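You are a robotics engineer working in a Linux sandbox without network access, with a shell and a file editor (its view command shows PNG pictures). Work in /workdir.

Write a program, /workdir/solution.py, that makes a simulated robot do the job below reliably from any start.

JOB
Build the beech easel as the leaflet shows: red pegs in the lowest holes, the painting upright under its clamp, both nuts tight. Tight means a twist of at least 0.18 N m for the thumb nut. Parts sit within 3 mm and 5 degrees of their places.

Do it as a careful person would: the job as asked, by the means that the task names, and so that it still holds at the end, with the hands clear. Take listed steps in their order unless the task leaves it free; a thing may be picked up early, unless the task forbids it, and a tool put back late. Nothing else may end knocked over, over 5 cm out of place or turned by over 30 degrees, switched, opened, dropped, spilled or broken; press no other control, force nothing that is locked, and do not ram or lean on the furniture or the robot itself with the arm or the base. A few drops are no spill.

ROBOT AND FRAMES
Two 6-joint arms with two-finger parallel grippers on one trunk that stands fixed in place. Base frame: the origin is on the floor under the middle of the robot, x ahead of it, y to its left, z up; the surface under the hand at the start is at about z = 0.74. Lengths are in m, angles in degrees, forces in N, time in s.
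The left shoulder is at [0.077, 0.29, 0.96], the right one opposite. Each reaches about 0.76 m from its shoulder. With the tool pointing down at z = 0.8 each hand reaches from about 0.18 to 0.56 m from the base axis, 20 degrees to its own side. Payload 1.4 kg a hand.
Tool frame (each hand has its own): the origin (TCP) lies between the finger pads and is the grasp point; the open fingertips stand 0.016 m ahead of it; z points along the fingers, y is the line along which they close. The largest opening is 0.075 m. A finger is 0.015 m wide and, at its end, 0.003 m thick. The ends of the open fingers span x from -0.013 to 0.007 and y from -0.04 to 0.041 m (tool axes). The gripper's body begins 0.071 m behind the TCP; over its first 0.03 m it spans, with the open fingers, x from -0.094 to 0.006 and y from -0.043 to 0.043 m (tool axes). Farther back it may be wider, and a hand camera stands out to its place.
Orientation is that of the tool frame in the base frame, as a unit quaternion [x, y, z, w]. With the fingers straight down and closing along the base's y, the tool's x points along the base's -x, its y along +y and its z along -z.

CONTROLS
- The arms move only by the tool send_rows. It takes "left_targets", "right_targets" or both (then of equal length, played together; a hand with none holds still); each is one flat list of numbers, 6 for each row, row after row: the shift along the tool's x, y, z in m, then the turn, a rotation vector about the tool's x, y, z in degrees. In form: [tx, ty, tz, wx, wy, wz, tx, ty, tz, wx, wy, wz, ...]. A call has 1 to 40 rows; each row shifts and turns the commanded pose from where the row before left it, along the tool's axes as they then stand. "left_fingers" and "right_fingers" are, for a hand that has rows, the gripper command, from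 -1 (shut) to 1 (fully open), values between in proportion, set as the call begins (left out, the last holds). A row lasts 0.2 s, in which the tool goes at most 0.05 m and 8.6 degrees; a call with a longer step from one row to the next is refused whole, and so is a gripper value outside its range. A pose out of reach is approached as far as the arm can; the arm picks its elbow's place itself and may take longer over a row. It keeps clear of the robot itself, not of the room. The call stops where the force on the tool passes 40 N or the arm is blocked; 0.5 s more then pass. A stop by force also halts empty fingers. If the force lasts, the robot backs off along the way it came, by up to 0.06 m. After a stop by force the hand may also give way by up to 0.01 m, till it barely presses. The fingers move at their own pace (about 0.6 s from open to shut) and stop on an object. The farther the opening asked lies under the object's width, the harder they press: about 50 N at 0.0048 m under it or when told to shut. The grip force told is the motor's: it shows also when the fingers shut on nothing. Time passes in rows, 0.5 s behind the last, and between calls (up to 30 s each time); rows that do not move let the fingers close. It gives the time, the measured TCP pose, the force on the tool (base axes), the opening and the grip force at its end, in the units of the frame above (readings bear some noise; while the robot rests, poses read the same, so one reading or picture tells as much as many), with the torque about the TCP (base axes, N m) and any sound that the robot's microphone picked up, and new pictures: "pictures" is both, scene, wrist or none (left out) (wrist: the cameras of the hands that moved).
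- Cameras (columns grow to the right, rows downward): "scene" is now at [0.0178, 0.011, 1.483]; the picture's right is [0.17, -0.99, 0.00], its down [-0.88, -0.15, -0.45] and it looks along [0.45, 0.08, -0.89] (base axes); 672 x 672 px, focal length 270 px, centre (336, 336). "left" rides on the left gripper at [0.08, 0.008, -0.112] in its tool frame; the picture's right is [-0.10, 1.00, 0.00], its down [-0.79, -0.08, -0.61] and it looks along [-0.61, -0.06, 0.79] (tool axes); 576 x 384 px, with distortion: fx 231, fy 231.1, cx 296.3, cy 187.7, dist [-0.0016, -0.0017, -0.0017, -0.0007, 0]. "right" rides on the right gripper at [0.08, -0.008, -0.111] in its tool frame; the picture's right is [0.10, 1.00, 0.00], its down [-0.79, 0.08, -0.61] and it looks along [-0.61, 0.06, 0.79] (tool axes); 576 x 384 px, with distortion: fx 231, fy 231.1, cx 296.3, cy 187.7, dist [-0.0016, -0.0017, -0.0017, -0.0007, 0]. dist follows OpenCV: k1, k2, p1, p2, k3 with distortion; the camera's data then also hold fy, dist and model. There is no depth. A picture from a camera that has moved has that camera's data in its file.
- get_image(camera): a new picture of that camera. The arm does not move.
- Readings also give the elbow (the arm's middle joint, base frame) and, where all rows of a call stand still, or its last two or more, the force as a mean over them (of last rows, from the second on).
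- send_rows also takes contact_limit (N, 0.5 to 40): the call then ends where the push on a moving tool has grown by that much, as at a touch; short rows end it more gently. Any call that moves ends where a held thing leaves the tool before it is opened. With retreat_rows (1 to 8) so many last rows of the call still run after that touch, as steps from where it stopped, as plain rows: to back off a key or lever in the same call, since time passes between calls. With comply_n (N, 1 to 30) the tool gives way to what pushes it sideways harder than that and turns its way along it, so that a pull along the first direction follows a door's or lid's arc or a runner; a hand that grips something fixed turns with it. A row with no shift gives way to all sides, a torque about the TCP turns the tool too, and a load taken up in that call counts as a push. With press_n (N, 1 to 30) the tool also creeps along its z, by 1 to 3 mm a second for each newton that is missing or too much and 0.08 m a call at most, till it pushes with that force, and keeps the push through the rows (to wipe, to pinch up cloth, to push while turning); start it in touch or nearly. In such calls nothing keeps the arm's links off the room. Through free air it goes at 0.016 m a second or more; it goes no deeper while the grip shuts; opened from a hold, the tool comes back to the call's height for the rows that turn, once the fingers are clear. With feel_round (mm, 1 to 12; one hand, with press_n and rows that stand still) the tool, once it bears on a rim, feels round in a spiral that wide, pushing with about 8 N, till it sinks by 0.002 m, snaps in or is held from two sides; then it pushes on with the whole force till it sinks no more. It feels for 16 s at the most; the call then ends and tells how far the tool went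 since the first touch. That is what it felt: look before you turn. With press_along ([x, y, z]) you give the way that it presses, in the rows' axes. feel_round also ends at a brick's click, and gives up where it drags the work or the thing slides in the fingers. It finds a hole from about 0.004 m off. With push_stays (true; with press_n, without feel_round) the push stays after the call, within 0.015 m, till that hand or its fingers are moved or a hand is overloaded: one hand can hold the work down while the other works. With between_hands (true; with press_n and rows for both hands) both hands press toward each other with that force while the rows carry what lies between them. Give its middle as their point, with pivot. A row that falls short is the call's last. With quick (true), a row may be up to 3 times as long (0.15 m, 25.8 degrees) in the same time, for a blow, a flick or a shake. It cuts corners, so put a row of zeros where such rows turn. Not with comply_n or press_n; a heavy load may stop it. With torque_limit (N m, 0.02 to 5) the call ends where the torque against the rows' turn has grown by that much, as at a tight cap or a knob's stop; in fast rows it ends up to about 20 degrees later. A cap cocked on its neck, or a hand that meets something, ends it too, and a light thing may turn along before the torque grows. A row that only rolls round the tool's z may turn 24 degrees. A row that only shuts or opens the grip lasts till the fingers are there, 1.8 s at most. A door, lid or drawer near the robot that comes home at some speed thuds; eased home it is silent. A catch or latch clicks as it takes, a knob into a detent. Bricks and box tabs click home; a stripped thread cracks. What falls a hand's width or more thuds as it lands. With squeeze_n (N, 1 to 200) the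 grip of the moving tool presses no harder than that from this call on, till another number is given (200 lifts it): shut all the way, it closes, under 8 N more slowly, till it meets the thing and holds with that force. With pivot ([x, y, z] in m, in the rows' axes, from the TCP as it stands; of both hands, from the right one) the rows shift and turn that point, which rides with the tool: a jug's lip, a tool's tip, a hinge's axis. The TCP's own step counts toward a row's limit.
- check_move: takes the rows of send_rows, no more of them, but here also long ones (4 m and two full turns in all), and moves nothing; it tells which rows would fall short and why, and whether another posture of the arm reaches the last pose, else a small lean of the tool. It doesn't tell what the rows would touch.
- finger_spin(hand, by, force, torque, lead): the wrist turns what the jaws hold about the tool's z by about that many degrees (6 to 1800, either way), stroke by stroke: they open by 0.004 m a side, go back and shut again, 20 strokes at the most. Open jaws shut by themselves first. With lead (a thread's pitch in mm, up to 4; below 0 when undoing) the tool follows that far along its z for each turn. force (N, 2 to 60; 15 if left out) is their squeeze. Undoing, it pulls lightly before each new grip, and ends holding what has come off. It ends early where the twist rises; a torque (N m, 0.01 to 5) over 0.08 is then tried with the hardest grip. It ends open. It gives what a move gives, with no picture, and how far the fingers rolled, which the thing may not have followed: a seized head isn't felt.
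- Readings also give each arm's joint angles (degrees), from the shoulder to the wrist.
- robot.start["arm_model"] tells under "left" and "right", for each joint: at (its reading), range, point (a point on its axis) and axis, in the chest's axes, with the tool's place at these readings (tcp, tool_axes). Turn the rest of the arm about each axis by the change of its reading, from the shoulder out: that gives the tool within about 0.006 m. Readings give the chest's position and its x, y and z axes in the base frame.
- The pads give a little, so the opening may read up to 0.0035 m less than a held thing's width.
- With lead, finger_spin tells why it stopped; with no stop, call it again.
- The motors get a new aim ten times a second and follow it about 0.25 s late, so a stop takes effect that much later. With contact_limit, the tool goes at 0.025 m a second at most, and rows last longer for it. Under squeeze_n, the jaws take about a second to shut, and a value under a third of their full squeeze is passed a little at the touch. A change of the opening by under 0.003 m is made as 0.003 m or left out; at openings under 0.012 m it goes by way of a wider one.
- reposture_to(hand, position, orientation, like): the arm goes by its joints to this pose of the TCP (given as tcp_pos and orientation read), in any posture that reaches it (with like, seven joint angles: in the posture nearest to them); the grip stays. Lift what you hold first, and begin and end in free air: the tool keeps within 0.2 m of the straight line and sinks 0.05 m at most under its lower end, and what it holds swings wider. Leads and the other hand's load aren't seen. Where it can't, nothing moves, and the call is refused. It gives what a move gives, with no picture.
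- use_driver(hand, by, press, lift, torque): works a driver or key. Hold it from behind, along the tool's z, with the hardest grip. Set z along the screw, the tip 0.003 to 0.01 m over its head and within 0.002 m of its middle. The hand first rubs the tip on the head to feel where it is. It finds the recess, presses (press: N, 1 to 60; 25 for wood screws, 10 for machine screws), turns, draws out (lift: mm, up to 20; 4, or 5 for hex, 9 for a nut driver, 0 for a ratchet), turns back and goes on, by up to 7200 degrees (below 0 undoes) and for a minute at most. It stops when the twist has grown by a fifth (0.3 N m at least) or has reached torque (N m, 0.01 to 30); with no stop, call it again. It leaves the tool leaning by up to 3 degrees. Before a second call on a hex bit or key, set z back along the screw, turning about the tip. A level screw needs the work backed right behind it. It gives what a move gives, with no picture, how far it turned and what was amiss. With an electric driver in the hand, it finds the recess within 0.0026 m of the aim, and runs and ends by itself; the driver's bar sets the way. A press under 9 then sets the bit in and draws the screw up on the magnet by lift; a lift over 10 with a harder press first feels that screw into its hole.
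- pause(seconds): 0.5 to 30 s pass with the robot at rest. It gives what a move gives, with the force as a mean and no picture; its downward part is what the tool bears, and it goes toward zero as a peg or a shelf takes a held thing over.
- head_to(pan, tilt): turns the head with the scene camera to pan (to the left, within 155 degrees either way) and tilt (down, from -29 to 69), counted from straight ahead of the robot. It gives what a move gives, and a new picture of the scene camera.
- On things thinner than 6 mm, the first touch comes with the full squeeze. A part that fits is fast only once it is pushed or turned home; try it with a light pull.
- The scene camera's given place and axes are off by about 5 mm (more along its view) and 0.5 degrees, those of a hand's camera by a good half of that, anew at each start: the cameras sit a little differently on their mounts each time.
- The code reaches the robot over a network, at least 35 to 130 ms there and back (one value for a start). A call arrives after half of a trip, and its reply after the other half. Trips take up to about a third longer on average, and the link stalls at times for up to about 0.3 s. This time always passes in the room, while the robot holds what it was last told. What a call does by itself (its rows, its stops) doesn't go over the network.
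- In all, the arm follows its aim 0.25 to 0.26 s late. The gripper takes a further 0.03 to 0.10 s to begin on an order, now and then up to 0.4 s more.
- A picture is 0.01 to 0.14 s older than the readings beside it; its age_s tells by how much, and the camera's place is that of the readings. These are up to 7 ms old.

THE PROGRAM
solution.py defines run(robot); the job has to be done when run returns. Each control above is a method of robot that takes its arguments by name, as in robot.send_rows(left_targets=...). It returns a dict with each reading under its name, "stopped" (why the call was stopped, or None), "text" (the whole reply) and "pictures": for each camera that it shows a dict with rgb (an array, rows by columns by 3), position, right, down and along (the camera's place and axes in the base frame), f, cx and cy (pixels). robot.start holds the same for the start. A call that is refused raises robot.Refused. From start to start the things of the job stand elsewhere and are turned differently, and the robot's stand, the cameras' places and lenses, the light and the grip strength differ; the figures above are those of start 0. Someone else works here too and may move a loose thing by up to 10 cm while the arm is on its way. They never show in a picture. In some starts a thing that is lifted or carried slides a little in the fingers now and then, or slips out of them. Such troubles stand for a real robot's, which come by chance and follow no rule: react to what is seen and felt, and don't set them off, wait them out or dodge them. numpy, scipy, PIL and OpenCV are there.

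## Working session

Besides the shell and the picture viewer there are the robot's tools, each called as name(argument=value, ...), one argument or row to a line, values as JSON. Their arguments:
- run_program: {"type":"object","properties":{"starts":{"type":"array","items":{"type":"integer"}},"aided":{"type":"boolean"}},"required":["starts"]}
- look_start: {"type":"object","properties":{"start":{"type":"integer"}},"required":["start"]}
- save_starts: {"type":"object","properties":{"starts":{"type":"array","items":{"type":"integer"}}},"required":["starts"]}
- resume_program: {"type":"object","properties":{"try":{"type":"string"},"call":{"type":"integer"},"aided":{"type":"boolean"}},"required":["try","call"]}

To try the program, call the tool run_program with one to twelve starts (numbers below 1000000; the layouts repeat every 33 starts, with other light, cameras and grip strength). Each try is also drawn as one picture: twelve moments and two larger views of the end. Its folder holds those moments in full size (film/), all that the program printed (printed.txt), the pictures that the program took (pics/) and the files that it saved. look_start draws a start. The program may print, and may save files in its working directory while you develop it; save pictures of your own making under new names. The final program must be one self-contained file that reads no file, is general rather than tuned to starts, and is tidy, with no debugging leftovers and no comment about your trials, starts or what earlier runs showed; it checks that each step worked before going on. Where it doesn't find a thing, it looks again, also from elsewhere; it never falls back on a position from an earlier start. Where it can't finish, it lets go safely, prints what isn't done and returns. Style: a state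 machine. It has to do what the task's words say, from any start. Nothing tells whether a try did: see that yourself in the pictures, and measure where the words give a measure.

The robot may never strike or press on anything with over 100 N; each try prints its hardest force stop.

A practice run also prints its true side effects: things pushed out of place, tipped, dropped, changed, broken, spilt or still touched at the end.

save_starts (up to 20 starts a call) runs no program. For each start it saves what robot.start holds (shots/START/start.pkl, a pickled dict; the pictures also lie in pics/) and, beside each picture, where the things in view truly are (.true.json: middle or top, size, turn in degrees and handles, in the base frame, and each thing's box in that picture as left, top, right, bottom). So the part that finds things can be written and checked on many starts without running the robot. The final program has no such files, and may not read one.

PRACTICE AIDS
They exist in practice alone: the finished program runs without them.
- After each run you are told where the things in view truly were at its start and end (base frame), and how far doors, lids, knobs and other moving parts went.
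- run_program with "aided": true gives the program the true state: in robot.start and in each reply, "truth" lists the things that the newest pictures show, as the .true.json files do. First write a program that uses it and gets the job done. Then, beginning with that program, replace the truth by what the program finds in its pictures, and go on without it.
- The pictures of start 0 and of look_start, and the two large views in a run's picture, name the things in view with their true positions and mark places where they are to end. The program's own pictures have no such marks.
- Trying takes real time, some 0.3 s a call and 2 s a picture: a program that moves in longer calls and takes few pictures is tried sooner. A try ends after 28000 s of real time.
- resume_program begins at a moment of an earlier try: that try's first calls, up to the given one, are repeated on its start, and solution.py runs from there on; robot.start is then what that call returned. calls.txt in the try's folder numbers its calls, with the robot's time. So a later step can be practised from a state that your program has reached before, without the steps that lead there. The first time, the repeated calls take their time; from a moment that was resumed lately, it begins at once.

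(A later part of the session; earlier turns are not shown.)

```bash
cd /workdir/dev; cat builder.py
```

```text
# ---------------------------------------------------------------- the job, as a state machine

class Builder:
    """Each state is a method that does one step and gives the next state."""
    MOST_STEPS, MOST_TROUBLES, POKES = 900, 16, 4

    def __init__(self, robot):
        self.world = World(robot.start)
        self.arms, self.planner, self.finder = Arms(robot, self.world), Planner(self.world), Finder(self.world)
        self.start, self.move, self.state, self.troubles = robot.start, None, self.survey, 0
        self.route, self.engaged, self.repeats, self.replans, self.flaws = [], False, 0, 0, []
        self.pokes_left, self.clamping = {}, None

    def run(self):
        for count in itertools.count():
            if count == self.MOST_STEPS:
                self.state = self.give_up
            self.step()
            if self.state is None:
                return

    def step(self):
        try:
            self.state = self.state()
        except Exception as trouble:
            print(f'Trouble: {trouble}.')
            self.troubles += 1
            self.state = self.recover if self.troubles < self.MOST_TROUBLES else self.give_up

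    # -------- helpers

    def look(self, reply, camera):
        """Learns from the picture in a reply, and notes the loose parts that are not where they were."""
        picture = Picture(reply['pictures'][camera])
        support = self.world.look(picture, camera)
        doubtful = [part for part, share in support.items() if self.world.free(part) and share < 0.4]
        if doubtful:
            self.finder.check(picture, camera, doubtful)
        return picture

    def watch(self, reply):
        """Learns from the working hand's picture in a reply, and from one of the hand that looks on."""
        other = OTHER[self.move.hand]
        self.look(reply, self.move.hand)
        if self.move.watched:
            self.look(self.arms.robot.get_image(camera=other), other)

    def scan(self, reply, camera):
        """Looks, and tries to find the lost parts in the same picture."""
        picture = self.look(reply, camera)
        if camera == 'scene':
            self.finder.check(picture, camera, [part for part in self.planner.loose() if not part.shy], strict=True)
        while self.finder.lost() and self.finder.find(picture, camera):
            self.world.look(picture, camera)
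        return picture

    def overview(self):
        for hand in HANDS:
            self.park(hand)
        reply = self.arms.call('head_to', pan=0, tilt=58)
        self.world.aim_head(Picture(reply['pictures']['scene']))
        return self.scan(reply, 'scene')

    def space(self, hand, opening=None):
        world, held = self.world, self.world.held(hand)
        load = carried(held.local(), part_balls(held.kind)) if held else None
        other, its = whole_arm(OTHER[hand], world.tools[OTHER[hand]].angles()), world.held(OTHER[hand])
        obstacles = self.planner.obstacles().add_part(its.kind, its.pose()) if its else self.planner.obstacles()
        return Space(hand, world.opening[hand] if opening is None else opening, obstacles, load, other)

    def park(self, hand):
        if np.abs(self.world.tools[hand].angles() - parked(hand)).max() > 8:
            self.arms.travel(hand, self.space(hand), parked(hand))

    def back_off(self, hand):
        """Takes a hand that is close to something a little way toward more room, backward if that will do."""
        space, tool = self.space(hand), self.world.tools[hand]
        ways = unit(np.array([-tool.pose()[:3, 2] * back + aside for back in (1, 0) for aside in (UP, X, -X, Y, -Y)]) + 1e-6)
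        poses = at(np.vstack([-tool.pose()[:3, 2], ways])[:, None] * np.array([[0.01], [0.02], [0.03]])) @ tool.pose()
        q = ik(hand, poses)
        good = np.nonzero((joint_margin(q - tool.offset()) > 0.7).all(1))[0]
        if len(good) and space.clearance(tool.angles()[None])[0] < 0.012:
            room = np.minimum(space.clearance(q[good].reshape(-1, 6)), 0.025).reshape(-1, 3).sum(1) + 0.01 * (good == 0)
            self.arms.glide(hand, poses[good[room.argmax()], -1], stride=0.01)

    def first_free(self, hand, poses, openings):
        """The joint angles of the first of some poses that is within reach and has room for the fingers, or else of the last."""
        q = ik(hand, np.array(poses))
        good = joint_margin(q - self.world.tools[hand].offset()) > 2
        for opening in openings:
            if good.any():
                good[good] = self.space(hand, opening).clearance(q[good]) > 0.012
        return q[good.argmax() if good.any() else -1]

    def reach(self, hand, pose, stand_off):
        """Travels to the first of some steps back from a pose that is free and within reach."""
        goal = self.first_free(hand, [back(pose) for back in stand_off] + [pose], [self.world.opening[hand]])
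        return self.arms.travel(hand, self.space(hand), goal, pictures='wrist')

    def set_fingers(self, hand, opening):
        """Opens or shuts an empty hand, after taking it to where its fingers catch on nothing."""
        tool, before = self.world.tools[hand], self.world.opening[hand]
        if abs(opening - before) < 0.003:
            return
        aways = [shift(z=up) @ tool.pose() @ shift(z=-back) for back, up in (
            (0, 0), (0.025, 0), (0.015, 0.02), (0, 0.035), (0.05, 0), (0.04, 0.04), (0, 0.07), (0.06, 0.08))]
        goal = self.first_free(hand, aways + [fk(hand, parked(hand))], steps(before, opening, 0.012))
        if np.abs(goal - tool.angles()).max() > 0.5:
            self.arms.travel(hand, self.space(hand), goal)
        self.arms.grip(hand, opening)
        if self.world.opening[hand] > opening + 0.006:
            self.arms.grip(hand, before)
            raise Trouble(f'something is between the {hand} fingers')

    # -------- states

    def survey(self):
        for hand in HANDS:
            self.world.fit(Picture(self.start['pictures'][hand]), hand, [self.world.tools[hand]]).accept()
            self.arms.rebase(hand)
        self.start = None
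        self.finder.map_table(self.overview())
        return self.search if self.finder.lost() else self.settle_site

    def settle_site(self):
        if self.finder.lost() or not self.planner.choose_site():
            raise Trouble('there is no place within reach to build the easel')
        return self.choose

    def search(self):
        """Looks for the lost parts from the head, then from the hands, nearest to where they were last first."""
        if self.planner.site is not None:
            self.overview()
        views = [(hand, q) for hand in HANDS for q in lookouts(hand)]
        while self.finder.lost() and views:
            last = self.finder.lost()[0].nominal[:3, 3] * [1, 1, 0]
            hand, q = views.pop(int(np.argmin([norm(fk(*view)[:3, 3] - last) for view in views])))
            self.park(OTHER[hand])
            if self.space(hand).clearance(q[None])[0] > 0.02:
                self.scan(self.arms.travel(hand, self.space(hand), q, pictures='wrist'), hand)
        if self.finder.lost():
            for part in self.finder.lost():
                part.upset = True
            raise Trouble(f'the {self.finder.lost()[0].kind.name} is not to be seen')
        if self.planner.site is None:
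            self.finder.map_table(self.overview())
            return self.settle_site
        return self.choose

    def choose(self):
        if any(self.pokes_left.values()):
            return self.tend
        kind = next((kind for kind in KINDS.values() if self.planner.open_seats(kind)), None)
        if kind is None:
            return self.finish
        if self.finder.lost():
            return self.search
        self.move, self.route = self.planner.haul() or self.planner.next_move(kind), []
        if self.move is None:
            raise Trouble(f'no way to take the {kind.name}')
        self.park(OTHER[self.move.hand])
        return self.approach

    def approach(self):
        """Brings the open hand over the part; plans anew if the part is not as expected."""
        move, hand, part = self.move, self.move.hand, self.move.part
        planned = self.grip_pose()
        self.set_fingers(hand, self.opening(0))
        reply = self.reach(hand, planned @ shift(z=-move.grasp.overlap - 0.012),
                           [lambda T: shift(z=0.04) @ T @ shift(z=-0.01), lambda T: shift(z=0.02) @ T])
        for close in (False, True):
            if close:
                reply = self.arms.glide(hand, self.grip_pose() @ shift(z=-move.grasp.overlap - 0.012), pictures='wrist')
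            picture = self.look(reply, hand)
            if part.upset and part.kind.round:
                self.finder.review(picture, hand, part)
            elif part.loose():
                self.finder.check(picture, hand, [part], strict=not close and self.replans < 2)
            if self.finder.lost():
                self.scan(reply, hand)
            distance, angle = gap(self.grip_pose(), planned)
            if not part.found or distance > 0.03 or angle > 8:
                self.replans += 1
                if self.replans % 5 == 0:
                    raise Trouble(f'the {part.kind.name} is not where it seems to be')
                return self.choose
        if self.finder.lost() and self.replans < 2:
            self.replans += 1
            return self.search
        move.origin, self.replans = part.pose() @ move.swing, 0
        return self.rake if move.raked else self.take

    def opening(self, which):
        """The opening for taking (0) or leaving (1) the part."""
        return float(min(self.move.grasp.width + self.move.slack[which], FULL_OPENING))

    def grip_pose(self):
        return self.move.part.pose() @ self.move.swing @ self.move.grasp.poses

    def empty(self):
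        return self.world.opening[self.move.hand] < self.move.grasp.width - 0.005

    def close_on(self, slack):
        """Puts the fingers round the part and shuts them; tells whether they got there."""
        move, hand, part = self.move, self.move.hand, self.move.part
        tool, grip = self.world.tools[hand], self.grip_pose()
        before = grip @ shift(z=-move.grasp.overlap - 0.005)
        if slack < 0.02:
            self.arms.settle(hand, before, within(grip, (4, slack / MM / 10, 4), 3), tries=3)
        self.arms.glide(hand, before, grip @ shift(z=-0.003), stride=0.008)
        self.arms.settle(hand, grip, within(grip, (1.5, 1.5, 1.0), 1.5))
        error = twist(grip, tool.pose()) * [1, 0, 1, 0, 1, 0]
        if norm(error[:3]) > 0.006:
            self.arms.glide(hand, tool.pose() @ shift(z=-0.015), learn=False)
            self.arms.learned[hand][:] = 0
            return False
        self.arms.grip(hand, 0.0, squeeze_n=part.kind.squeeze)
        if self.empty() or self.world.opening[hand] > move.grasp.width + 0.002:
            if not part.sure:
                part.lose()
            raise Trouble(f'the {part.kind.name} is not rightly between the fingers')
        doubt = spread((1.2, part.kind.give, 1.2), (2.2 * part.kind.give, 2.0, 1.5 * part.kind.give))
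        part.fix(tool, inv(move.grasp.poses @ twisted(error)), doubt, np.zeros(3))
        part.seat = None
        return True

    def take(self):
        move, hand, part = self.move, self.move.hand, self.move.part
        if not self.close_on(move.slack[0]):
            move.misses += 1
            part.stir(part.play())
            if move.misses > 1:
                raise Trouble(f'the fingers do not get round the {part.kind.name}')
            return self.approach
        if move.hauled:
            self.count_seated()
            return self.drag
        if move is self.clamping:
            return self.seat
        self.look(self.arms.glide(hand, shift(z=Planner.LIFT) @ self.world.tools[hand].pose(), pictures='wrist'), hand)
        return self.lay if move.seat is None or part is self.world.sill else self.offer

    def rake(self):
        """Lays the shut fingers over the part and draws it along the table."""
        move, hand, part = self.move, self.move.hand, self.move.part
        over, pull = self.grip_pose(), at(move.target[:3, 3] - move.origin[:3, 3])
        self.arms.glide(hand, shift(z=0.004) @ over, stride=0.008)
        self.arms.settle(hand, over, within(SAME, 2, 3), tries=2)
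        low = shift(z=-0.006) @ over
        way = ik(hand, np.vstack([line(over, low, 0.002), line(low, pull @ low, 0.004)]))
        press = self.arms.beyond(hand, way[0], -2.5 * UP)
        self.arms.follow(hand, way + press * np.minimum(np.arange(len(way)) / 4, 1)[:, None], learn=False)
        self.arms.glide(hand, shift(z=0.03) @ pull @ over)
        part.lay(move.target, on_table(10, 10))
        part.found, part.moves = False, part.moves + 1
        return self.search

    def target(self, move=None):
        move = move or self.move
        return move.target if move.seat is None else self.planner.easel() @ move.target

    def holding_at(self, pose):
        """The tool's pose that puts the held part at a pose."""
        return pose @ inv(self.move.part.local())

    def count_seated(self, doubt=1.0):
        """Takes the part to be in its place, within so many times its play."""
        move, kind = self.move, self.move.part.kind
        move.part.fix(self.world.sill, move.target, doubt * kind.play, apply(move.target, kind.mouth))
        move.part.seat = move.seat

    def lay(self):
        move, hand, part = self.move, self.move.hand, self.move.part
        self.look(self.reach(hand, self.holding_at(shift(z=0.02) @ self.target()), [lambda T: shift(z=0.015) @ T]), hand)
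        self.arms.glide(hand, *[self.holding_at(shift(z=z) @ self.target()) for z in (0.01, -0.002)], stride=0.006, learn=False)
        T = part.pose()
        level = at(T[:3, 3] * [1, 1, 0]) @ rz(heading((T @ inv(self.target()))[:3, 0])) @ at(self.target()[:3, 3] * [-1, -1, 0]) @ self.target()
        if move.seat is None:
            part.lay(level, on_table(1.5, 1.5))
            part.moves += 1
        else:
            part.lay(level @ inv(move.target), on_table(1.5, 1.5))
            part.seat = move.seat
        return self.release

    def socket(self):
        """The easel's frame, shifted as the parts that are to take the held one, or its next corner, stand."""
        move, easel, kind = self.move, self.planner.easel(), self.move.part.kind
        points = apply(kind.seats[move.seat], kind.mouths - kind.way_in * kind.entry * (len(self.route) > 0))
        if self.route and self.route[0].alone:
            points = points[points[:, 0] * self.route[0].corner[0] > 0]
        takers, shifts = [part for part in self.world.parts if part.kind.name == kind.taker], []
        for point in points if takers else ():
            taker = min(takers, key=lambda part: abs(part.nominal[0, 3] - point[0]))
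            shifts.append(apply(taker.pose() @ inv(taker.nominal), point) - apply(easel, point))
        return at(np.mean(shifts, 0)) @ easel if shifts else easel
< truncated lines 298-491 >
...s in short steps and presses, so that the easel does not turn along."""
        move, hand, late = self.move, self.move.hand, self.nearly_down()
        self.arms.grip(hand, 0.0, squeeze_n=60 if late else 12)
        if self.empty():
            raise Trouble('the nut is not on its stud')
        way, angle = self.arc(-200, self.height(), 4 if late else 7.5)
        way, move.turned, move.strokes = np.vstack([way[:1], way[:1], way]), move.turned + angle, move.strokes + 1
        aims = np.array(self.arms.lead(hand, way)[0])
        push = np.array([self.arms.beyond(hand, q, -UP * min(k + 1, 3) / 3) for k, q in enumerate(way)])
        for rows in np.array_split(np.arange(len(way)), len(way) // 3 if late else 1):
            reply = self.arms.send(hand, aims[rows] + push[rows] * (14 + 4 * move.loaded if late else 3))
            twist_felt = reply[hand + '_wrist_torque'][2]
            move.loaded = move.loaded + 1 if twist_felt > 0.18 else 0
            self.tell(reply, late)
            if twist_felt > TIGHT or move.loaded > 3:
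                return self.tight
        if move.turned > 3600 or move.strokes > 45:
            raise Trouble('the nut does not run down')
        return self.regrip

    def tell(self, reply, late):
        pass

    def regrip(self):
        """Lets go of the nut and turns the hand back for the next stroke."""
        move, hand, part = self.move, self.move.hand, self.move.part
        tool, height = self.world.tools[hand], float(np.clip(self.height(), 0, 6))
        self.arms.relax(hand)
        part.fix(self.world.sill, shift(z=height * MM) @ move.target, spread((1.5, 1.5, 0.8), (0.5, 0.5, 0)))
        part.seat = move.seat
        self.world.jolt(NIL)
        self.arms.grip(hand, move.grasp.width + 0.013)
        self.watch(self.arms.follow(hand, self.arc(200, height, 7.5)[0], pictures='wrist'))
        seated = self.socket() @ shift(z=float(np.clip(self.height(), 0, 6)) * MM) @ move.target
        self.arms.settle(hand, seated @ move.grasp.poses, within(seated, 1.2, 1.5), tries=2)
        part.fix(tool, inv(tool.pose()) @ seated, spread((1, 0.3, 0.7), (0.5, 0.5, 0)))
        part.seat = None
        return self.screw

    def tight(self):
        move = self.move
        move.tight, move.loaded = self.height() < 1.5 and move.turned > 1400, 0
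        self.world.swivel(self.point(NIL), 6)
        if not move.tight:
            return self.let_go if move.turned > 1400 else self.regrip
        self.count_seated()
        return self.release

    def withdraw(self):
        hand, kind, easel = self.move.hand, self.move.part.kind, self.socket()
        rise = kind.entry + (0.022 if kind.name == 'peg' else 0.01) - self.height() * MM
        self.arms.glide(hand, at(-easel[:3, :3] @ kind.way_in * rise) @ self.world.tools[hand].pose(), stride=0.004, learn=False)
        if len(self.move.tried) >= min(len(routes_of(kind.name, self.move.seat)) + 5, 9):
            raise Trouble(f'the {kind.name} does not go in')
        return self.offer

    def release(self):
        move, hand = self.move, self.move.hand
        tool = self.world.tools[hand]
        self.arms.relax(hand)
        self.arms.grip(hand, self.opening(1))
        reply = self.arms.glide(hand, tool.pose() @ shift(z=-move.grasp.overlap - 0.008), stride=0.01, pictures='wrist')
        if move.tipped:
            move.part.lose()
            return self.search
        self.look(reply, hand)
        return self.choose if move.seat is None or move.part is self.world.sill else self.check

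    def sighting(self):
        """The share of the part that its hand's last picture, or else one of the hand that looks on, shows in place."""
        move = self.move
        shares = [self.world.support.get(move.part)]
        if move.watched:
            self.look(self.arms.robot.get_image(camera=OTHER[move.hand]), OTHER[move.hand])
            shares.append(self.world.support.get(move.part))
        return max((share for share in shares if share is not None), default=0.3)

    def check(self):
        """Goes on if the part that was let go sits in its place."""
        move, part, kind = self.move, self.move.part, self.move.part.kind
        seen = self.sighting() > 0.22
        if not seen and kind.entry > 0.05:
            self.count_seated(2.0)
        height, (most_high, most_astray) = self.height(), {'peg': (7, 10), 'painting': (2.2, 2.6)}.get(kind.name, (2.2, 5))
        in_place = height < most_high and self.astray() < most_astray
        if not (seen and move.tight if kind.name == 'nut' else in_place and (seen or move.retakes)):
            move.retakes += 1
            if move.retakes <= 3:
                return self.retake
            self.flaws.append(f'{kind.name} (does not sit right)')
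            if height > most_high + 3:
                return self.give_up
        self.count_seated()
        part.sure = True
        if kind.name == 'clamp':
            self.clamping = move
        poked = {'painting': 'painting', 'clamp': 'painting', 'head rail': 'peg', 'nut': 'peg'}.get(kind.name)
        self.pokes_left.update({other: self.POKES for other in self.world.parts if other.kind.name == poked})
        if kind.name == 'peg' and height > 2.2:
            self.pokes_left[part] = self.POKES
        return self.choose

    def retake(self):
        """Takes hold again of a part that is in its seat but not in its place."""
        move, kind = self.move, self.move.part.kind
        move.swing = SAME
        if not self.close_on(move.slack[1]):
            return self.release
        self.watch(self.arms.robot.get_image(camera=move.hand))
        self.route, self.repeats = [], 0
        out = self.height() > routes_of(kind.name, move.seat)[0][-1].below or self.astray() > 5
        if kind.name == 'nut' and (self.entered() or not out):
            return self.regrip
        if out:
            return self.withdraw
        return self.slide if kind.entry > 0.05 or move.retakes == 1 and kind.name != 'painting' else self.withdraw

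    def recheck(self):
        """Looks whether a part that has left the fingers at its seat has stayed there."""
        move, part = self.move, self.move.part
        part.fix(self.world.sill, move.target, spread(1.5, 1.5), apply(move.target, part.kind.mouth))
        part.found, part.seat = True, move.seat
        self.look(self.arms.robot.get_image(camera=move.hand), move.hand)
        if self.sighting() > 0.5:
            return self.check
        part.lose()
        self.move = None
        return self.search

    def poking(self, back):
        """The tool's pose with the fingertips so far (mm) before the place of the poked part's front."""
        return self.socket() @ shift(y=-back * MM) @ self.move.target @ self.move.grasp.poses

    def forward(self):
        """How far the poked part's front stands before its place (mm)."""
        return max(-self.offset(self.socket(), self.move.part.kind.front)[1], 0)

    def tend(self):
        """Work on the easel makes the pegs creep out and the painting lean. This brings the shut fingers before one."""
        part = next(part for part, left in self.pokes_left.items() if left)
        self.pokes_left[part] -= 1
        self.move, self.route = self.planner.poke(part), []
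        if self.move is None:
            return self.choose
        hand = self.move.hand
        self.park(OTHER[hand])
        part.stir(spread((0, 4, 0), 0))
        self.set_fingers(hand, 0.0)
        self.look(self.reach(hand, self.poking(25), [lambda T: T @ shift(z=-0.02)]), hand)
        self.arms.rebase(hand)
        stubborn = self.pokes_left[part] < self.POKES - 1
        needs_hold = stubborn or self.forward() > 3.5 if part.kind.name == 'peg' else stubborn and self.clamping
        return self.brace if needs_hold else self.poke

    def brace(self):
        """Presses the sill down with the free hand, as the easel slides more easily than a part that sticks."""
        move, hand, other = self.move, self.move.hand, OTHER[self.move.hand]
        busy = np.vstack([whole_arm(hand, q) for q in (self.world.tools[hand].angles(), ik(hand, self.poking(0)))])
        press = self.planner.brace(other, move.target[0, 3], busy[np.isfinite(busy).all(1)])
        if press is not None:
            self.set_fingers(other, 0.0)
            self.look(self.reach(other, self.planner.easel() @ shift(z=0.03) @ press, []), other)
            self.look(self.arms.glide(other, self.planner.easel() @ shift(z=0.01) @ press, stride=0.005, pictures='wrist'), other)
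            pose, move.braced = self.planner.easel() @ press, True
            self.arms.glide(other, pose, stride=0.003, learn=False)
            self.arms.lean(other, pose, apply(pose, FINGER_Z[0] * MM * UP), -8 * UP)
            self.world.jolt(NIL)
        return self.poke

    def unbrace(self):
        other = OTHER[self.move.hand]
        if self.move.braced:
            self.move.braced = False
            self.arms.relax(other)
            self.arms.glide(other, shift(z=0.03) @ self.world.tools[other].pose(), stride=0.008, learn=False)

    def poke(self):
        """Pushes a part home; how far the fingertips got tells whether it is."""
        move, hand, part = self.move, self.move.hand, self.move.part
        tool, tip, peg = self.world.tools[hand], FINGER_Z[0] * MM * UP, part.kind.name == 'peg'
        self.look(self.arms.glide(hand, self.poking(max(self.forward() + 5, 14)), stride=0.004, swing=1.5, pictures='wrist'), hand)
        before, easel = self.poking(self.forward() + 5), self.socket()
        self.arms.settle(hand, before, within(easel, (1, 1.5, 0.7), 2), apply(before, tip), tries=4 if peg else 1)
        self.note_poke()
        self.arms.glide(hand, self.poking(0), stride=0.0015, learn=False)
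        push = easel[:3, :3] @ [0, 1, 0.2 * peg] * ((6.0 if peg else 4.0) if move.braced else 2.2 if peg else 1.2)
        reply = self.arms.lean(hand, self.poking(0), apply(tool.pose(), tip), push, pictures='wrist')
        part.fix(self.world.sill, move.target, part.kind.play + spread((0, 3, 0), 0))
        self.world.jolt(NIL)
        clamp = self.clamping.part if self.clamping and not peg else None
        if clamp:
            clamp.stir(spread((0, 0, 3), 0))
        self.look(reply, hand)
        jammed = clamp and clamp.local()[2, 3] - self.clamping.target[2, 3] > 2.8 * MM
        short = (apply(self.poking(0), tip) - apply(tool.pose(), tip)) @ easel[:3, 1] / MM
        self.note_poke()
        part.fix(self.world.sill, shift(y=-np.clip(short, 0, 18) * MM) @ move.target, part.kind.play + spread((0, 1, 0), 0))
        self.arms.relax(hand)
        self.look(self.arms.glide(hand, self.poking(25), stride=0.004, pictures='wrist'), hand)
        if -3.5 < short < (0.7 if peg and not move.braced else 2.4) and (self.forward() < 3 or not peg) and not jammed:
            part.fix(self.world.sill, move.target, part.kind.play)
            del self.pokes_left[part]
        self.unbrace()
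        return self.press_clamp if jammed and self.pokes_left[part] < self.POKES - 1 and self.clamping.retakes < 2 else self.choose

    def press_clamp(self):
        """Goes back to a clamp that has stayed up after the painting was pushed from under its lip."""
        self.move = move = self.clamping
        move.swing, move.slack, move.watched, move.retakes = SAME, (move.slack[1],) * 2, False, move.retakes + 1
        self.park(OTHER[move.hand])
        return self.approach

    def note_poke(self):
        pass

    def entered(self):
        """Whether the held part is so far into its seat that it would stay there."""
        move = self.move
        if not move.tried or not self.world.sill.found:
            return False
        deep = self.height() < move.part.kind.entry / MM - 4
        return deep and (self.astray() < 5 or move.retakes > 0) or move.turned > 360 and self.astray() < 8

    def recover(self):
        """Frees the hand after trouble: a part that is still held is laid on the table."""
        move = self.move
        if move is None:
            return self.search
        hand, part = move.hand, move.part
        with contextlib.suppress(Trouble):
            self.unbrace()
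            self.park(OTHER[hand])
        move.watched = False
        self.arms.rebase(hand)
        if self.world.held(hand) and not self.empty():
            return self.let_go if self.entered() else self.put_down
        if self.world.held(hand):
            part.lose()
        elif part.seat is None and part.found:
            self.planner.failed.append((hand, self.grip_pose()))
        if gap(self.world.tools[hand].pose(), self.grip_pose())[0] < 0.06 and move.grasp.width:
            self.arms.grip(hand, np.clip(self.world.opening[hand] + 0.008, *sorted(map(self.opening, (0, 1)))))
        self.move = None
        self.back_off(hand)
        if part.seat is not None and not part.sure and part is not self.world.sill:
            self.move = move
            self.look(self.arms.robot.get_image(camera=hand), hand)
            return self.check
        if part.found or not move.tried or gap(self.world.tools[hand].pose(), self.target(move) @ move.grasp.poses)[0] > 0.07:
            return self.search
        self.move = move
        return self.recheck

    def put_down(self):
        move, hand = self.move, self.move.hand
        if move.tried:
            back, move.tried = -self.planner.easel()[:3, :3] @ move.part.kind.way_in, []
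            self.look(self.arms.glide(hand, at(0.015 * back) @ self.world.tools[hand].pose(), stride=0.004, pictures='wrist'), hand)
        if move.seat is None:
            move.shunned.append(move.target)
        place = self.planner.put_down(move)
        if place is None:
            raise Trouble(f'there is no place to put the {move.part.kind.name} down')
        move.target, move.seat, move.slack, move.tipped = place, None, (move.slack[0], Planner.SLACKS[1]), False
        return self.lay

    def finish(self):
        self.overview()
        return self.report

    def give_up(self):
        """Sets down what is held as well as can be, and takes the hands away."""
        with contextlib.suppress(Trouble):
            state = self.recover() if any(map(self.world.held, HANDS)) else None
            while state in (self.put_down, self.lay, self.let_go, self.release):
                state = state()
        for hand in HANDS:
            with contextlib.suppress(Trouble):
                if self.world.held(hand):
                    self.world.held(hand).lose()
                    self.arms.grip(hand, FULL_OPENING)
                self.park(hand)
        return self.report

    def report(self):
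        undone = [part.kind.name for part in self.world.parts if part.seat is None] + self.flaws
        undone += [f'{part.kind.name} (may not be pushed home)' for part in self.pokes_left]
        print(f'Not done: {", ".join(undone)}.' if undone else 'Done: the easel is built.')


def run(robot):
    Builder(robot).run()
```

```bash
cd /workdir/dev; sed -n 258,340p planner.py
```

```text
        room = min([FAR] + [area.clearance(carried(part.pose()[None], part_balls(part.kind)))[0] for part in self.loose()])
        return (np.array(gap(self.site, self.easel())) > (distance, angle)).any() and room > 0.012

    def way_home(self, hand):
        """The tool's pose that takes the easel, held by a part, back to its site; None if that is needless or not free."""
        now = self.world.tools[hand].pose()
        home = self.site @ inv(self.easel()) @ now
        return home if self.may_go_home(0.008, 3) and reach_cost(hand, line(now, home, 0.01), self.offset(hand)) < 8 else None

    def haul(self):
        """A move that takes the half-built easel by its dipper rail, if it has drifted far from its site; or None."""
        rail, moves = next(part for part in self.world.parts if part.kind.name == 'dipper rail'), []
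        if not (rail.sure and self.hauls < 4 and self.open_seats(KINDS['ledge']) and self.may_go_home(0.025, 7)):
            return None
        grasps = grasps_of(rail.kind.name, upward_axis(rail.pose()))
        grip = rail.pose() @ grasps.poses
        ways = np.stack([grip @ shift(z=-grasps.overlap - 0.012), grip, self.site @ inv(self.easel()) @ grip], 1)
        for hand in HANDS:
            cost = grasps.cost + reach_cost(hand, ways, self.offset(hand))
            some = best_few(cost, 60, 6.0)
            if len(some):
                room, slack = self.room(hand, ways[some, :2], grasps.width[some], self.obstacles(), self.SLACKS[1:])
                total, k = cost[some] + room, (cost[some] + room).argmin()
                move = Move(total[k], rail, hand, grasps[some[k]], (slack[k], slack[k]), SAME, rail.nominal, rail.seat, hauled=True)
                moves += [move] * int(move.cost < 10)
        self.hauls += bool(moves)
        return cheapest(moves)

    # -------- where the free hand looks on from

    def vantage(self, hand, points, busy, blind):
        """Joint angles from which a hand's camera sees some points well, and from another side than the other does.

        Along `blind`, if that is a direction, the other camera tells nothing.
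        """
        world = self.world
        azimuth, elevation, away, roll = [a.ravel() for a in np.meshgrid(
            np.arange(0, 360, 12.0), (12, 24, 36, 50), (0.17, 0.2, 0.24, 0.29, 0.35, 0.42), (-70, -35, 0, 35, 70))]
        eyes = at(points.mean(0)) @ rz(azimuth) @ rx(90 + elevation) @ shift(z=-away) @ rz(roll) @ rx(-18)
        q = ik(hand, eyes @ inv(world.cameras[hand].local()))
        keep = joint_margin(q - self.offset(hand)) > 5
        q, eyes = q[keep], eyes[keep, :3, 3]
        things = [thing[:2] for thing in world.scenery()]

        def sharpness(eye):
            sight = points - eye
            clear = cast(things, eye, unit(sight))[0] > norm(sight) - 0.002
            on_way = eye + sight[:, None] * np.linspace(0, 1, 12)[:, None]
            clear &= Space.apart(np.pad(on_way, ((0, 0), (0, 0), (0, 1))), limbs) > 0.01
            across = np.eye(3) - 0.98 * unit(sight)[:, :, None] * unit(sight)[:, None]
            return across * (np.where(clear, 1, 0.15) / np.square(norm(sight)))[:, None, None]

        limbs = arm_balls(link_frames(OTHER[hand], world.tools[OTHER[hand]].angles()))
        sighted = np.eye(3) - 0.95 * np.outer(blind, blind)
        first = sighted @ sharpness(world.cameras[OTHER[hand]].pose()[:3, 3]) @ sighted
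        free = Space(hand, world.opening[hand], self.obstacles(), other=busy).clearance(q) > 0.022
        doubt = [np.trace(np.linalg.inv(first + sharpness(eye)), axis1=1, axis2=2).sum()
                 * (1 + (norm(eye - world.cameras[hand].pose()[:3, 3]) < 0.06)) for eye in eyes[free]]
        return q[free][np.argmin(doubt)] if doubt else None

    # -------- the next move

    def next_move(self, kind):
        """The next move toward filling a seat of this kind, or None."""
        for part in filter(self.intrudes, self.loose()):
            move = self.aside(part) or self.unblock(part)
            if move:
                return move
        parts = self.loose(kind)
        for part in filter(Part.overturned, parts):
            move = self.tip(part) or self.unblock(part)
            if move:
                return move
        ideal, balls = min((self.ideal(part) for part in parts), key=lambda option: option[0])
        direct = cheapest(map(self.direct, parts))
        if direct and direct.cost < ideal + 2 * self.DETOUR:
            return direct
        move = cheapest([direct] + [self.aside(part) for part in parts])
        if not move or move.cost > ideal + 4 * self.DETOUR:
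            cleared = self.clear(balls, parts)
            move = cleared or (move if move and move.cost < self.DEAD_END else cheapest(map(self.unblock, parts)) or move)
        return move
```

```bash
cd /workdir/dev; sed -n 296,495p builder.py
```

```text
            shifts.append(apply(taker.pose() @ inv(taker.nominal), point) - apply(easel, point))
        return at(np.mean(shifts, 0)) @ easel if shifts else easel

    def stance(self, easel, corner, step):
        """The tool's pose for a step of a route."""
        return self.holding_at(easel @ displacement(self.move.part.kind.seats[self.move.seat], corner, step) @ self.move.target)

    def point(self, corner):
        """Where a corner of the held part is."""
        move = self.move
        return apply(move.part.pose() @ inv(move.target) @ move.part.kind.seats[move.seat], corner * MM)

    def offset(self, easel, corner):
        """How far a corner of the held part is from its place (mm)."""
        return apply(inv(easel @ self.move.part.kind.seats[self.move.seat]), self.point(corner)) / MM - corner

    def height(self, corner=None):
        """How far the held part, or a corner of it, still has to go in (mm)."""
        kind = self.move.part.kind
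        return np.max(-self.offset(self.socket(), kind.mouths / MM if corner is None else corner) @ kind.way_in)

    def astray(self):
        """How far the held part is beside its way in (mm)."""
        kind = self.move.part.kind
        return norm(self.offset(self.socket(), kind.mouth / MM) * (1 - np.abs(kind.way_in)))

    def reach_step(self, easel, corner, step):
        hand, way, wall = self.move.hand, np.abs(self.move.part.kind.way_in), np.abs(step.wall)
        tolerance = within(easel, 0.35 + 0.5 * way, 2) if step.fine else within(easel, 0.9 - 0.3 * way + 0.5 * wall, (2, 2, 0.7))
        pose, now, above = self.stance(easel, corner, step), self.world.tools[hand].pose(), (self.offset(easel, corner) - step.offset)[2] * MM
        if step.dip:
            self.arms.dip(hand, self.point(corner), above)
        elif step.press:
            way = ik(hand, np.vstack([line(now, shift(z=-above) @ now, 0.0015), line(shift(z=-above) @ now, pose, 0.0015)]))
            self.arms.wipe(hand, way, self.point(corner), step.press, easel[:3, :3] @ step.wall,
                           lambda: easel[:3, :3] @ (self.offset(easel, corner) - step.offset) * MM)
        else:
            self.arms.settle(hand, pose, tolerance, self.point(corner), step.tries)
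        self.note(easel, corner, step)

    def note(self, easel, corner, step):
        pass

    def offer(self):
        """Chooses a route that the arm can follow and brings the part to its beginning."""
        move, hand, kind = self.move, self.move.hand, self.move.part.kind
        tool, easel, routes, feasible = self.world.tools[hand], self.planner.easel(), routes_of(kind.name, move.seat), {}
        space = Space(hand, self.world.opening[hand], self.planner.obstacles())
        for k, route in enumerate(routes):
            poses = np.array([self.stance(easel, stage.corner, step) for stage in route for step in stage.steps])
            q, lever = ik(hand, poses), norm(self.point(route[0].corner) - tool.pose()[:3, 3])
            if joint_margin(q - tool.offset()).min() > -1:
                cost = reach_cost(hand, poses, tool.offset()) + room_cost(space.clearance(q).min() + 0.003)
                feasible[k] = min(cost, 50) + 3 * move.tried.count(k) + lever / 0.004 + 0.1 * k
        if not feasible:
            raise Trouble(f'the {hand} arm cannot bring the {kind.name} to its seat')
        move.tried.append(min(feasible, key=feasible.get))
        self.route, self.engaged, self.repeats = list(routes[move.tried[-1]]), False, 0
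        droop = 0.4 * norm(move.part.middle() - tool.pose()[:3, 3])
        back = [at(-easel[:3, :3] @ kind.way_in * distance) for distance in (0.025 + droop, 0.025, 0.012, 0.004)]
        if len(move.tried) > 1:
            return self.look_on if len(move.tried) % 2 else self.align
        if kind.name == 'painting':
            back = [at(easel[:3, :3] @ [0, -0.022, 0.02])] + back
        first = self.stance(easel, self.route[0].corner, self.route[0].steps[0])
        self.look(self.reach(hand, first, [lambda T, step=step: step @ T for step in back]), hand)
        return self.look_on

    def look_on(self):
        """Brings the free hand's camera to where it sees the joint from a second side."""
        move, hand, other, kind = self.move, self.move.hand, OTHER[self.move.hand], self.move.part.kind
        easel, seated = self.planner.easel(), self.holding_at(self.target())
        poses = [self.stance(easel, stage.corner, step) for route in routes_of(kind.name, move.seat)[:4]
                 for stage in route for step in stage.steps]
        poses += [self.world.tools[hand].pose(), seated, seated @ shift(z=-0.04), at(-easel[:3, :3] @ kind.way_in * kind.entry / 2) @ seated]
        if kind.name == 'nut':
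            poses += list(about(self.target()[:3, 3], rz(np.arange(-200, 60, 20))) @ seated)
        busy = np.vstack([whole_arm(hand, q) for q in ik(hand, np.array(poses)) if np.isfinite(q).all()])
        busy = busy[np.unique(np.round(busy / 0.02), axis=0, return_index=True)[1]]
        backs = (0.003, 0.012, 0.02) if kind.name == 'peg' else (0.003,)
        points = np.vstack([apply(easel @ kind.seats[move.seat], kind.mouths - kind.way_in * (kind.entry + back)) for back in backs]
                           + [self.point(kind.mouths / MM + 3 * kind.way_in)])
        goal = self.planner.vantage(other, points, busy, easel[:3, 0] * (kind.name == 'painting'))
        if goal is not None:
            self.look(self.arms.travel(other, self.space(other), goal, pictures='wrist'), other)
            move.watched = True
        return self.align

    def align(self):
        hand, kind, stage = self.move.hand, self.move.part.kind, self.route[0]
        if not self.world.sill.found:
            raise Trouble('the sill is not where it was laid')
        self.arms.rebase(hand)
        easel = self.socket()
        above = at(-easel[:3, :3] @ kind.way_in * (0 if self.engaged else 0.004)) @ self.stance(easel, stage.corner, stage.steps[0])
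        self.watch(self.arms.glide(hand, above, stride=0.004, swing=1.5, pictures='wrist'))
        return self.insert

    def insert(self):
        hand, stage, start = self.move.hand, self.route[0], self.socket()
        easel, learned = start, self.arms.learned[hand].copy()
        for step in stage.steps:
            self.reach_step(easel, stage.corner, step)
            if step.fine:
                self.watch(self.arms.robot.get_image(camera=hand))
                start = easel = self.socket()
                self.reach_step(easel, stage.corner, step)
            beyond = np.clip(self.offset(easel, stage.corner) * step.wall - 0.5, -1.5, 8)
            easel = easel @ at(beyond * step.wall * MM)
        self.arms.learned[hand] = learned
        self.world.jolt(easel[:3, 3] - start[:3, 3])
        self.watch(self.arms.grip(hand, 0.0, squeeze_n=self.move.part.kind.squeeze, pictures='wrist'))
        self.note(self.socket(), stage.corner, None)
        if self.height(stage.corner if stage.alone else None) < stage.below and (stage is not self.route[-1] or self.astray() < 6):
            self.route, self.engaged, self.repeats = self.route[1:], True, 0
            return self.align if self.route else self.screw if self.move.part.kind.name == 'nut' else self.slide
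        self.repeats += 1
        return self.align if self.engaged and self.repeats < 3 else self.withdraw

    def slide(self):
        """Takes a part down the uprights a short stretch at a time, and eases it back where it binds."""
        hand, kind, before = self.move.hand, self.move.part.kind, self.height()
        if before < 22:
            return self.seat
        easel, mouth = self.socket(), kind.mouth / MM
        stretch = 12 if kind.entry / MM - before < 45 or before < 45 or self.repeats else 22
        here, goal = [Step(-kind.way_in * height) for height in (before + 3 * (self.repeats > 0), before - stretch)]
        self.reach_step(easel, mouth, here)
        reply = self.arms.glide(hand, self.stance(easel, mouth, goal), stride=0.004, learn=False, pictures='wrist')
        self.world.jolt(NIL)
        self.watch(reply)
        self.note(self.socket(), mouth, None)
        self.repeats = 0 if self.height() < before - 0.5 * stretch else self.repeats + 1
        return self.slide if self.repeats < 6 else self.let_go

    def seat(self):
        """Takes the entered part the rest of the way."""
        move, hand, part = self.move, self.move.hand, self.move.part
        mouth = part.kind.mouth / MM
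        for push in (1.0, 2.5, 4.0):
            easel = self.socket()
            reply = self.arms.lean(hand, self.stance(easel, mouth, HOME.get(part.kind.name, Step(NIL))), self.point(mouth),
                                   easel[:3, :3] @ part.kind.way_in * push, pictures='wrist')
            self.world.jolt(NIL)
            self.watch(reply)
            self.note(self.socket(), mouth, None)
            if self.height() < 1.8:
                self.count_seated()
                return self.drag if part.kind.name == 'dipper rail' else self.release
            if part.kind.name == 'peg' and self.height() > (12.5 if push == 4 else 17):
                return self.withdraw
        return self.let_go

    def drag(self):
        """Takes the base by its rail back to its site, if the fitting of its parts has pushed it off."""
        hand, sill = self.move.hand, self.world.sill
        tool = self.world.tools[hand]
        self.arms.relax(hand)
        for _ in range(2):
            home, held = self.planner.way_home(hand), inv(tool.pose()) @ sill.pose()
            if home is not None:
                reply = self.arms.glide(hand, home, stride=0.004, swing=1.5, learn=False, pictures='wrist')
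                T = tool.pose() @ held
                sill.fix(None, shift(*T[:2, 3], TABLE_Z) @ rz(heading(T[:3, 0])), on_table(3, 2))
                self.watch(reply)
        return self.release

    def let_go(self):
        """Leaves a part that has entered but is not home to find its own way."""
        move, part, sill = self.move, self.move.part, self.world.sill
        sinks = np.abs(part.kind.way_in) * min(self.height(), 6)
        part.fix(sill, inv(sill.pose()) @ part.pose(), spread(1.5 + sinks, 1.5))
        part.seat = move.seat
        return self.release

    def arc(self, turn, height, stride):
        """Joint angles that take the hand round the stud by up to so much, as far as there is room."""
        move, hand, easel = self.move, self.move.hand, self.socket()
        tool, angles = self.world.tools[hand], steps(0, turn, stride)
        lag = heading((inv(easel) @ tool.pose())[:3, 1]) - heading((move.target @ move.grasp.poses)[:3, 1])
        move.target = move.target @ rz(lag)
        heights = shift(z=(height + PITCH * np.minimum(angles, 0) / 360) * MM)
        q = ik(hand, easel @ heights @ move.target @ rz(angles) @ move.grasp.poses)
        other = whole_arm(OTHER[hand], self.world.tools[OTHER[hand]].angles())
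        good = joint_margin(q - tool.offset()) > 4
        if good.any():
            good[good] = Space(hand, 0.04, self.planner.obstacles([move.part]), other=other).clearance(q[good]) > -0.002
        count = int(np.argmin(np.r_[True, good[1:], False]))
        move.target = move.target @ rz(angles[count - 1])
        return q[:count], abs(angles[count - 1])

    def nearly_down(self):
        return min(self.height(), THREAD - PITCH * self.move.turned / 360) < 0.75

    def screw(self):
        """One stroke. Near the thread's end it goes in short steps and presses, so that the easel does not turn along."""
        move, hand, late = self.move, self.move.hand, self.nearly_down()
        self.arms.grip(hand, 0.0, squeeze_n=60 if late else 12)
        if self.empty():
            raise Trouble('the nut is not on its stud')
```

```bash
cd /workdir/dev; cat arms.py; cat sheet.py; for s in 101 102 82 88 75 90; do echo == $s; cat ../runs/051_start$s/printed.txt | uniq -c | head -30; done
```

```text
# ---------------------------------------------------------------- moving the arms
# Moves are planned in true joint angles. The aim that is sent leads each joint by what its friction holds it back.

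def eased(count):
    share = np.arange(1, count + 1) / count
    return share - 0.8 * np.sin(2 * math.pi * share) / (2 * math.pi)


def within(axes, shift_mm, turn_degrees):
    """A tolerance along and about the axes of a pose."""
    return np.kron(np.eye(2), axes[:3, :3].T) / spread(shift_mm, turn_degrees)[:, None]


class Arms:
    ROW = np.array([0.046, 8.0])
    SAG = np.array([0.0, -0.13, -0.17, 0.0, 0.0, 0.0])
    SCATTER = np.array([0.11, 0.28, 0.24, 0.11, 0.08, 0.08])
    LEAST_STEP = np.array([0.18, 0.5, 0.4, 0.13, 0.11, 0.11])
    STIFFNESS = np.array([50.0, 60.0, 80.0, 20.0, 10.0, 10.0])

    def __init__(self, robot, world):
        self.robot, self.world = robot, world
        self.aim = {hand: world.tools[hand].readings for hand in HANDS}
        self.learned = {hand: np.zeros((2, 6)) for hand in HANDS}

    def call(self, control, **arguments):
        try:
            reply = getattr(self.robot, control)(**arguments)
        except self.robot.Refused as refusal:
            raise Trouble(f'{control} was refused: {refusal}') from refusal
        self.world.read(reply)
        return reply

    def readings(self, hand):
        return self.world.tools[hand].readings

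    def send(self, hand, aims, opening=None, pictures='none', **options):
        """Plays aims (in the readings' angles) as rows and gives the last reply."""
        poses = [fk(hand, self.aim[hand])]
        for aim in np.clip(aims, LIMITS[:, 0] + 0.7, LIMITS[:, 1] - 0.7):
            for count in itertools.count(1):
                P = fk(hand, np.linspace(self.aim[hand], aim, count + 1))
                if (np.transpose(gap(P[:-1], P[1:])) <= self.ROW).all():
                    break
            poses += list(P[1:])
            self.aim[hand] = aim
        rows = twist(np.array(poses[:-1]), np.array(poses[1:])) * np.repeat([1, math.degrees(1)], 3)
        if opening is not None:
            options[hand + '_fingers'] = float(np.clip(2 * opening / FULL_OPENING - 1, -1, 1))
        for first in range(0, len(rows), 40):
            options[hand + '_targets'] = np.round(rows[first:first + 40], 9).ravel().tolist()
            reply = self.call('send_rows', pictures=pictures if first + 40 >= len(rows) else 'none', **options)
            if reply['stopped'] or 'out of reach' in reply['text']:
                self.aim[hand] = self.readings(hand)
                raise Trouble(f'the {hand} arm stopped: {reply["stopped"] or "out of reach"}')
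        return reply

    @staticmethod
    def friction(q):
        return np.array([0.5, 1.15 + 0.96 * math.sin(math.radians(q[1])), 1.05, 1.22, 1.14, 0.82])

    def lead(self, hand, way):
        """The aims that take the joints through true angles; where they end, and which way each moved last."""
        way = np.asarray(way) - self.world.tools[hand].offset()
        if not (np.abs(way - np.clip(way, *LIMITS.T)) < 3).all():
            raise Trouble(f'the {hand} arm cannot reach there')
        place, sense, aims = self.readings(hand), np.zeros(6, int), []
        self.learned[hand] *= math.exp(-norm(way[-1] - place) / 80)
        for q in way:
            moves = np.abs(q - place) > 0.1
            sense, place = np.where(moves, np.sign(q - place).astype(int), sense), np.where(moves, q, place)
            aims.append(place + self.SAG + sense * (self.friction(q) + self.learned[hand][sense.clip(0), range(6)]))
        return aims, place, sense

    def follow(self, hand, way, rest=2, learn=True, **options):
        """Goes through true joint angles, one set a row, and rests there."""
        start, learned, (aims, place, sense) = self.readings(hand), self.learned[hand], self.lead(hand, way)
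        reply = self.send(hand, aims + [aims[-1]] * rest + [place + self.SAG], **options)
        if learn:
            short = sense * (place - self.readings(hand))
            learned[sense.clip(0), range(6)] += np.where(np.abs(self.readings(hand) - start) > 0.15, 0.6, 0.4) * short
            np.clip(learned, -0.5 * self.friction(place), 0.8 * self.friction(place), out=learned)
        return reply

    def levers(self, hand, point):
        """What one degree of each joint does at a point that rides with the tool, as twists (6x6)."""
        J = joint_twists(hand, self.world.tools[hand].angles())
        J[:3] += np.cross(J[3:].T, point).T
        return J * math.radians(1)

    def nudge(self, hand, pose, tolerance, point):
        """The small move of a few joints that best brings the tool to a pose, or None if there is no gain.

        The tolerance is a matrix that turns an error (a twist about the point, in the base's axes) into a cost.
        """
        tool = self.world.tools[hand]
        J = tolerance @ self.levers(hand, point)
        wanted = tolerance @ twist(SAME, inv(at(point)) @ pose @ inv(tool.pose()) @ at(point))
        options = [(wanted @ wanted - 1.0, None)]
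        for count in range(1, 7):
            for joints in map(list, itertools.combinations(range(6), count)):
                change = np.zeros(6)
                change[joints] = np.linalg.lstsq(J[:, joints], wanted, rcond=None)[0]
                change = np.sign(change) * np.maximum(np.abs(change), self.LEAST_STEP)
                cost = np.square(J @ change - wanted).sum() + np.square(J * self.SCATTER)[:, joints].sum()
                options.append((cost, change))
        return min(options, key=lambda option: option[0])[1]

    def settle(self, hand, pose, tolerance, point=None, tries=4, **options):
        """Nudges the tool toward a pose until it is near enough, or so many times."""
        tool = self.world.tools[hand]
        for _ in range(tries):
            if gap(tool.pose(), pose)[1] > 3.5:
                self.glide(hand, pose, stride=0.003, swing=1.2, learn=False, **options)
                continue
            change = self.nudge(hand, pose, tolerance, pose[:3, 3] if point is None else point)
            if change is None:
                break
            count = math.ceil(np.abs(change).max() / 0.8)
            self.follow(hand, tool.angles() + np.outer(steps(0, count, 1)[1:] / count, change), rest=3, **options)

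    def dip(self, hand, point, depth, **options):
        """Lowers a point that rides with the tool by turning the shoulder alone."""
        change = np.eye(6)[1] * -depth / self.levers(hand, point)[2, 1]
        way = self.world.tools[hand].angles() + np.outer(steps(0, 1, 0.2)[1:], change)
        return self.follow(hand, way, rest=3, learn=False, **options)

    def glide(self, hand, *poses, stride=0.02, swing=6.0, **options):
        """Goes straight through true tool poses."""
        ends = (self.world.tools[hand].pose(),) + poses
        return self.follow(hand, ik(hand, np.vstack([line(A, B, stride, swing) for A, B in zip(ends, ends[1:])])), **options)

    def beyond(self, hand, q, force, point=None):
        """By how much the joints have to aim beyond their places to push with a force at a point or the TCP."""
        point = fk(hand, q)[:3, 3] if point is None else point
        return np.degrees(np.r_[force, np.cross(point, force)] @ joint_twists(hand, q) / self.STIFFNESS)

    def lean(self, hand, pose, point, force, **options):
        """Goes straight to a pose and on by as much as it takes to push with a force at a point."""
        tool = self.world.tools[hand]
        way = ik(hand, line(tool.pose(), pose, min(max(gap(tool.pose(), pose)[0] / 4, 0.001), 0.005), 1.0))
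        return self.follow(hand, way + self.beyond(hand, tool.angles(), force, point) * eased(len(way))[:, None], learn=False, **options)

    def wipe(self, hand, way, point, press, along, beyond_goal):
        """Goes a way while bearing on a rim, then pushes along it ever harder until the point is at its goal.

        If the point has not dropped by then, the shoulder sinks while the other joints keep pushing.
        """
        q, down = way[-1], -np.sign(self.levers(hand, point)[2, 1])
        bearing = self.beyond(hand, q, -press * UP, point)
        self.send(hand, self.lead(hand, way)[0] + bearing * np.minimum(np.arange(len(way)) / 4, 1)[:, None])
        for _ in range(9):
            if beyond_goal() @ along > -0.5 * MM:
                break
            self.send(hand, [self.aim[hand] + self.beyond(hand, q, 0.8 * along, point)])
        if beyond_goal()[2] > -2.5 * MM:
            sunk = self.readings(hand) + self.SAG + bearing + down * (self.friction(q) + 0.2)
            self.send(hand, np.linspace(self.aim[hand], np.where(np.arange(6) == 1, sunk, self.aim[hand]), 4)[1:])

    def travel(self, hand, space, goal, **options):
        """Goes round the obstacles to true joint angles, more slowly with a part in the hand."""
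        tool, pace = self.world.tools[hand], self.ROW * ((0.5, 0.85) if self.world.held(hand) else (1, 1))
        path = space.path(tool.angles(), goal, tool.offset()) if np.isfinite(goal).all() else None
        if path is None:
            raise Trouble(f'no free way for the {hand} arm')
        way = []
        for a, b in zip(path, path[1:]):
            P = fk(hand, np.linspace(a, b, 11))
            length = np.sum(gap(P[:-1], P[1:]), axis=1) / pace
            way += list(a + (b - a) * eased(int(1.8 * length.max()) + 2)[:, None])
        return self.follow(hand, way, **options)

    def relax(self, hand, **options):
        """Stops pushing: the aim comes back to where the joints are."""
        return self.send(hand, np.linspace(self.aim[hand], self.readings(hand) + self.SAG, 4)[1:], **options)

    def grip(self, hand, opening, **options):
        return self.send(hand, [self.aim[hand]] * 2, opening, **options)

    def rebase(self, hand):
        """Makes the aim exactly known again, unless the arms are too close together for that."""
        aim = self.readings(hand) + self.SAG
        T = fk(hand, aim)
        with contextlib.suppress(Trouble):
            self.call('reposture_to', hand=hand, position=T[:3, 3].tolist(),
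                      orientation=Rotation.from_matrix(T[:3, :3]).as_quat().tolist(), like=np.insert(aim, 2, 0).tolist())
            self.aim[hand] = aim
"""sheet.py RUN a b [cams] [cols] [step]: contact sheet of a run's pictures whose numbers lie in a..b -> /tmp/a.png"""
import sys,glob,os,json,numpy as np
from PIL import Image,ImageDraw
r=sys.argv[1]; a,b=map(int,sys.argv[2:4]); cams=sys.argv[4].split(',') if len(sys.argv)>4 else ['left','right','scene']
cols=int(sys.argv[5]) if len(sys.argv)>5 else 4; step=int(sys.argv[6]) if len(sys.argv)>6 else 1
fs=sorted((int(os.path.basename(f).split('_')[0]),f) for f in glob.glob(f'/workdir/runs/{r}/pics/*.png'))
fs=[(n,f) for n,f in fs if a<=n<=b and f[:-4].split('_')[-1] in cams][::step][:24]
W=1440//cols; H=W*2//3; S=Image.new('RGB',(W*cols,H*((len(fs)+cols-1)//cols)))
for i,(n,f) in enumerate(fs):
    im=Image.open(f)
    if 'scene' in f: im=im.crop((126,170,546,450))
    im=im.resize((W,H),Image.LANCZOS); j=json.load(open(f[:-4]+'.json'))
    d=ImageDraw.Draw(im); d.rectangle((0,0,W,12),fill='black'); d.text((2,0),os.path.basename(f)[:-4]+' '+str(np.round(j.get('position',[]),2))+' t=%s'%j.get('time_s',''),fill='yellow')
    S.paste(im,(i%cols*W,i//cols*H))
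S.save('/tmp/a.png'); print([n for n,f in fs])
== 101
      1 Trouble: the fingers do not get round the clamp.
     15 Trouble: the clamp is not to be seen.
      1 Not done: sill, foot, foot, dipper rail, upright, upright, peg, peg, ledge, painting, clamp, head rail, nut, nut, cup.
== 102
      2 Trouble: the right arm stopped: stopped in row 5 (right hand): the held thing left the tool; the commanded pose is now the measured one.
      1 Trouble: the left arm stopped: stopped in row 7 (left hand): the held thing left the tool; the commanded pose is now the measured one.
      1 Trouble: the right arm stopped: stopped in row 5 (right hand): the held thing left the tool; the commanded pose is now the measured one.
      1 Trouble: the nut is not on its stud.
     11 Trouble: no way to take the nut.
      1 Not done: nut, cup.
== 82
      1 Trouble: the dipper rail does not go in.
      1 Trouble: the peg is not rightly between the fingers.
     14 Trouble: no way to take the nut.
      1 Not done: nut, cup.
== 88
      1 Trouble: the right arm cannot reach there.
      1 Trouble: the nut is not on its stud.
      3 Trouble: the right arm cannot reach there.
     11 Trouble: no way to take the cup.
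      1 Not done: cup, nut (does not sit right).
== 75
      6 Trouble: the upright is not rightly between the fingers.
      1 Trouble: the right arm stopped: stopped in row 5 (right hand): the held thing left the tool; the commanded pose is now the measured one.
      9 Trouble: the right arm stopped: out of reach.
      1 Not done: head rail, nut, nut, cup.
== 90
      1 Trouble: the right arm stopped: stopped in row 14 (right hand): the held thing left the tool; the commanded pose is now the measured one.
      1 Trouble: the foot is not rightly between the fingers.
      1 Trouble: the right arm stopped: stopped in row 5 (right hand): the held thing left the tool; the commanded pose is now the measured one.
      1 Trouble: the right arm cannot reach there.
      1 Not done: peg (may not be pushed home).
```

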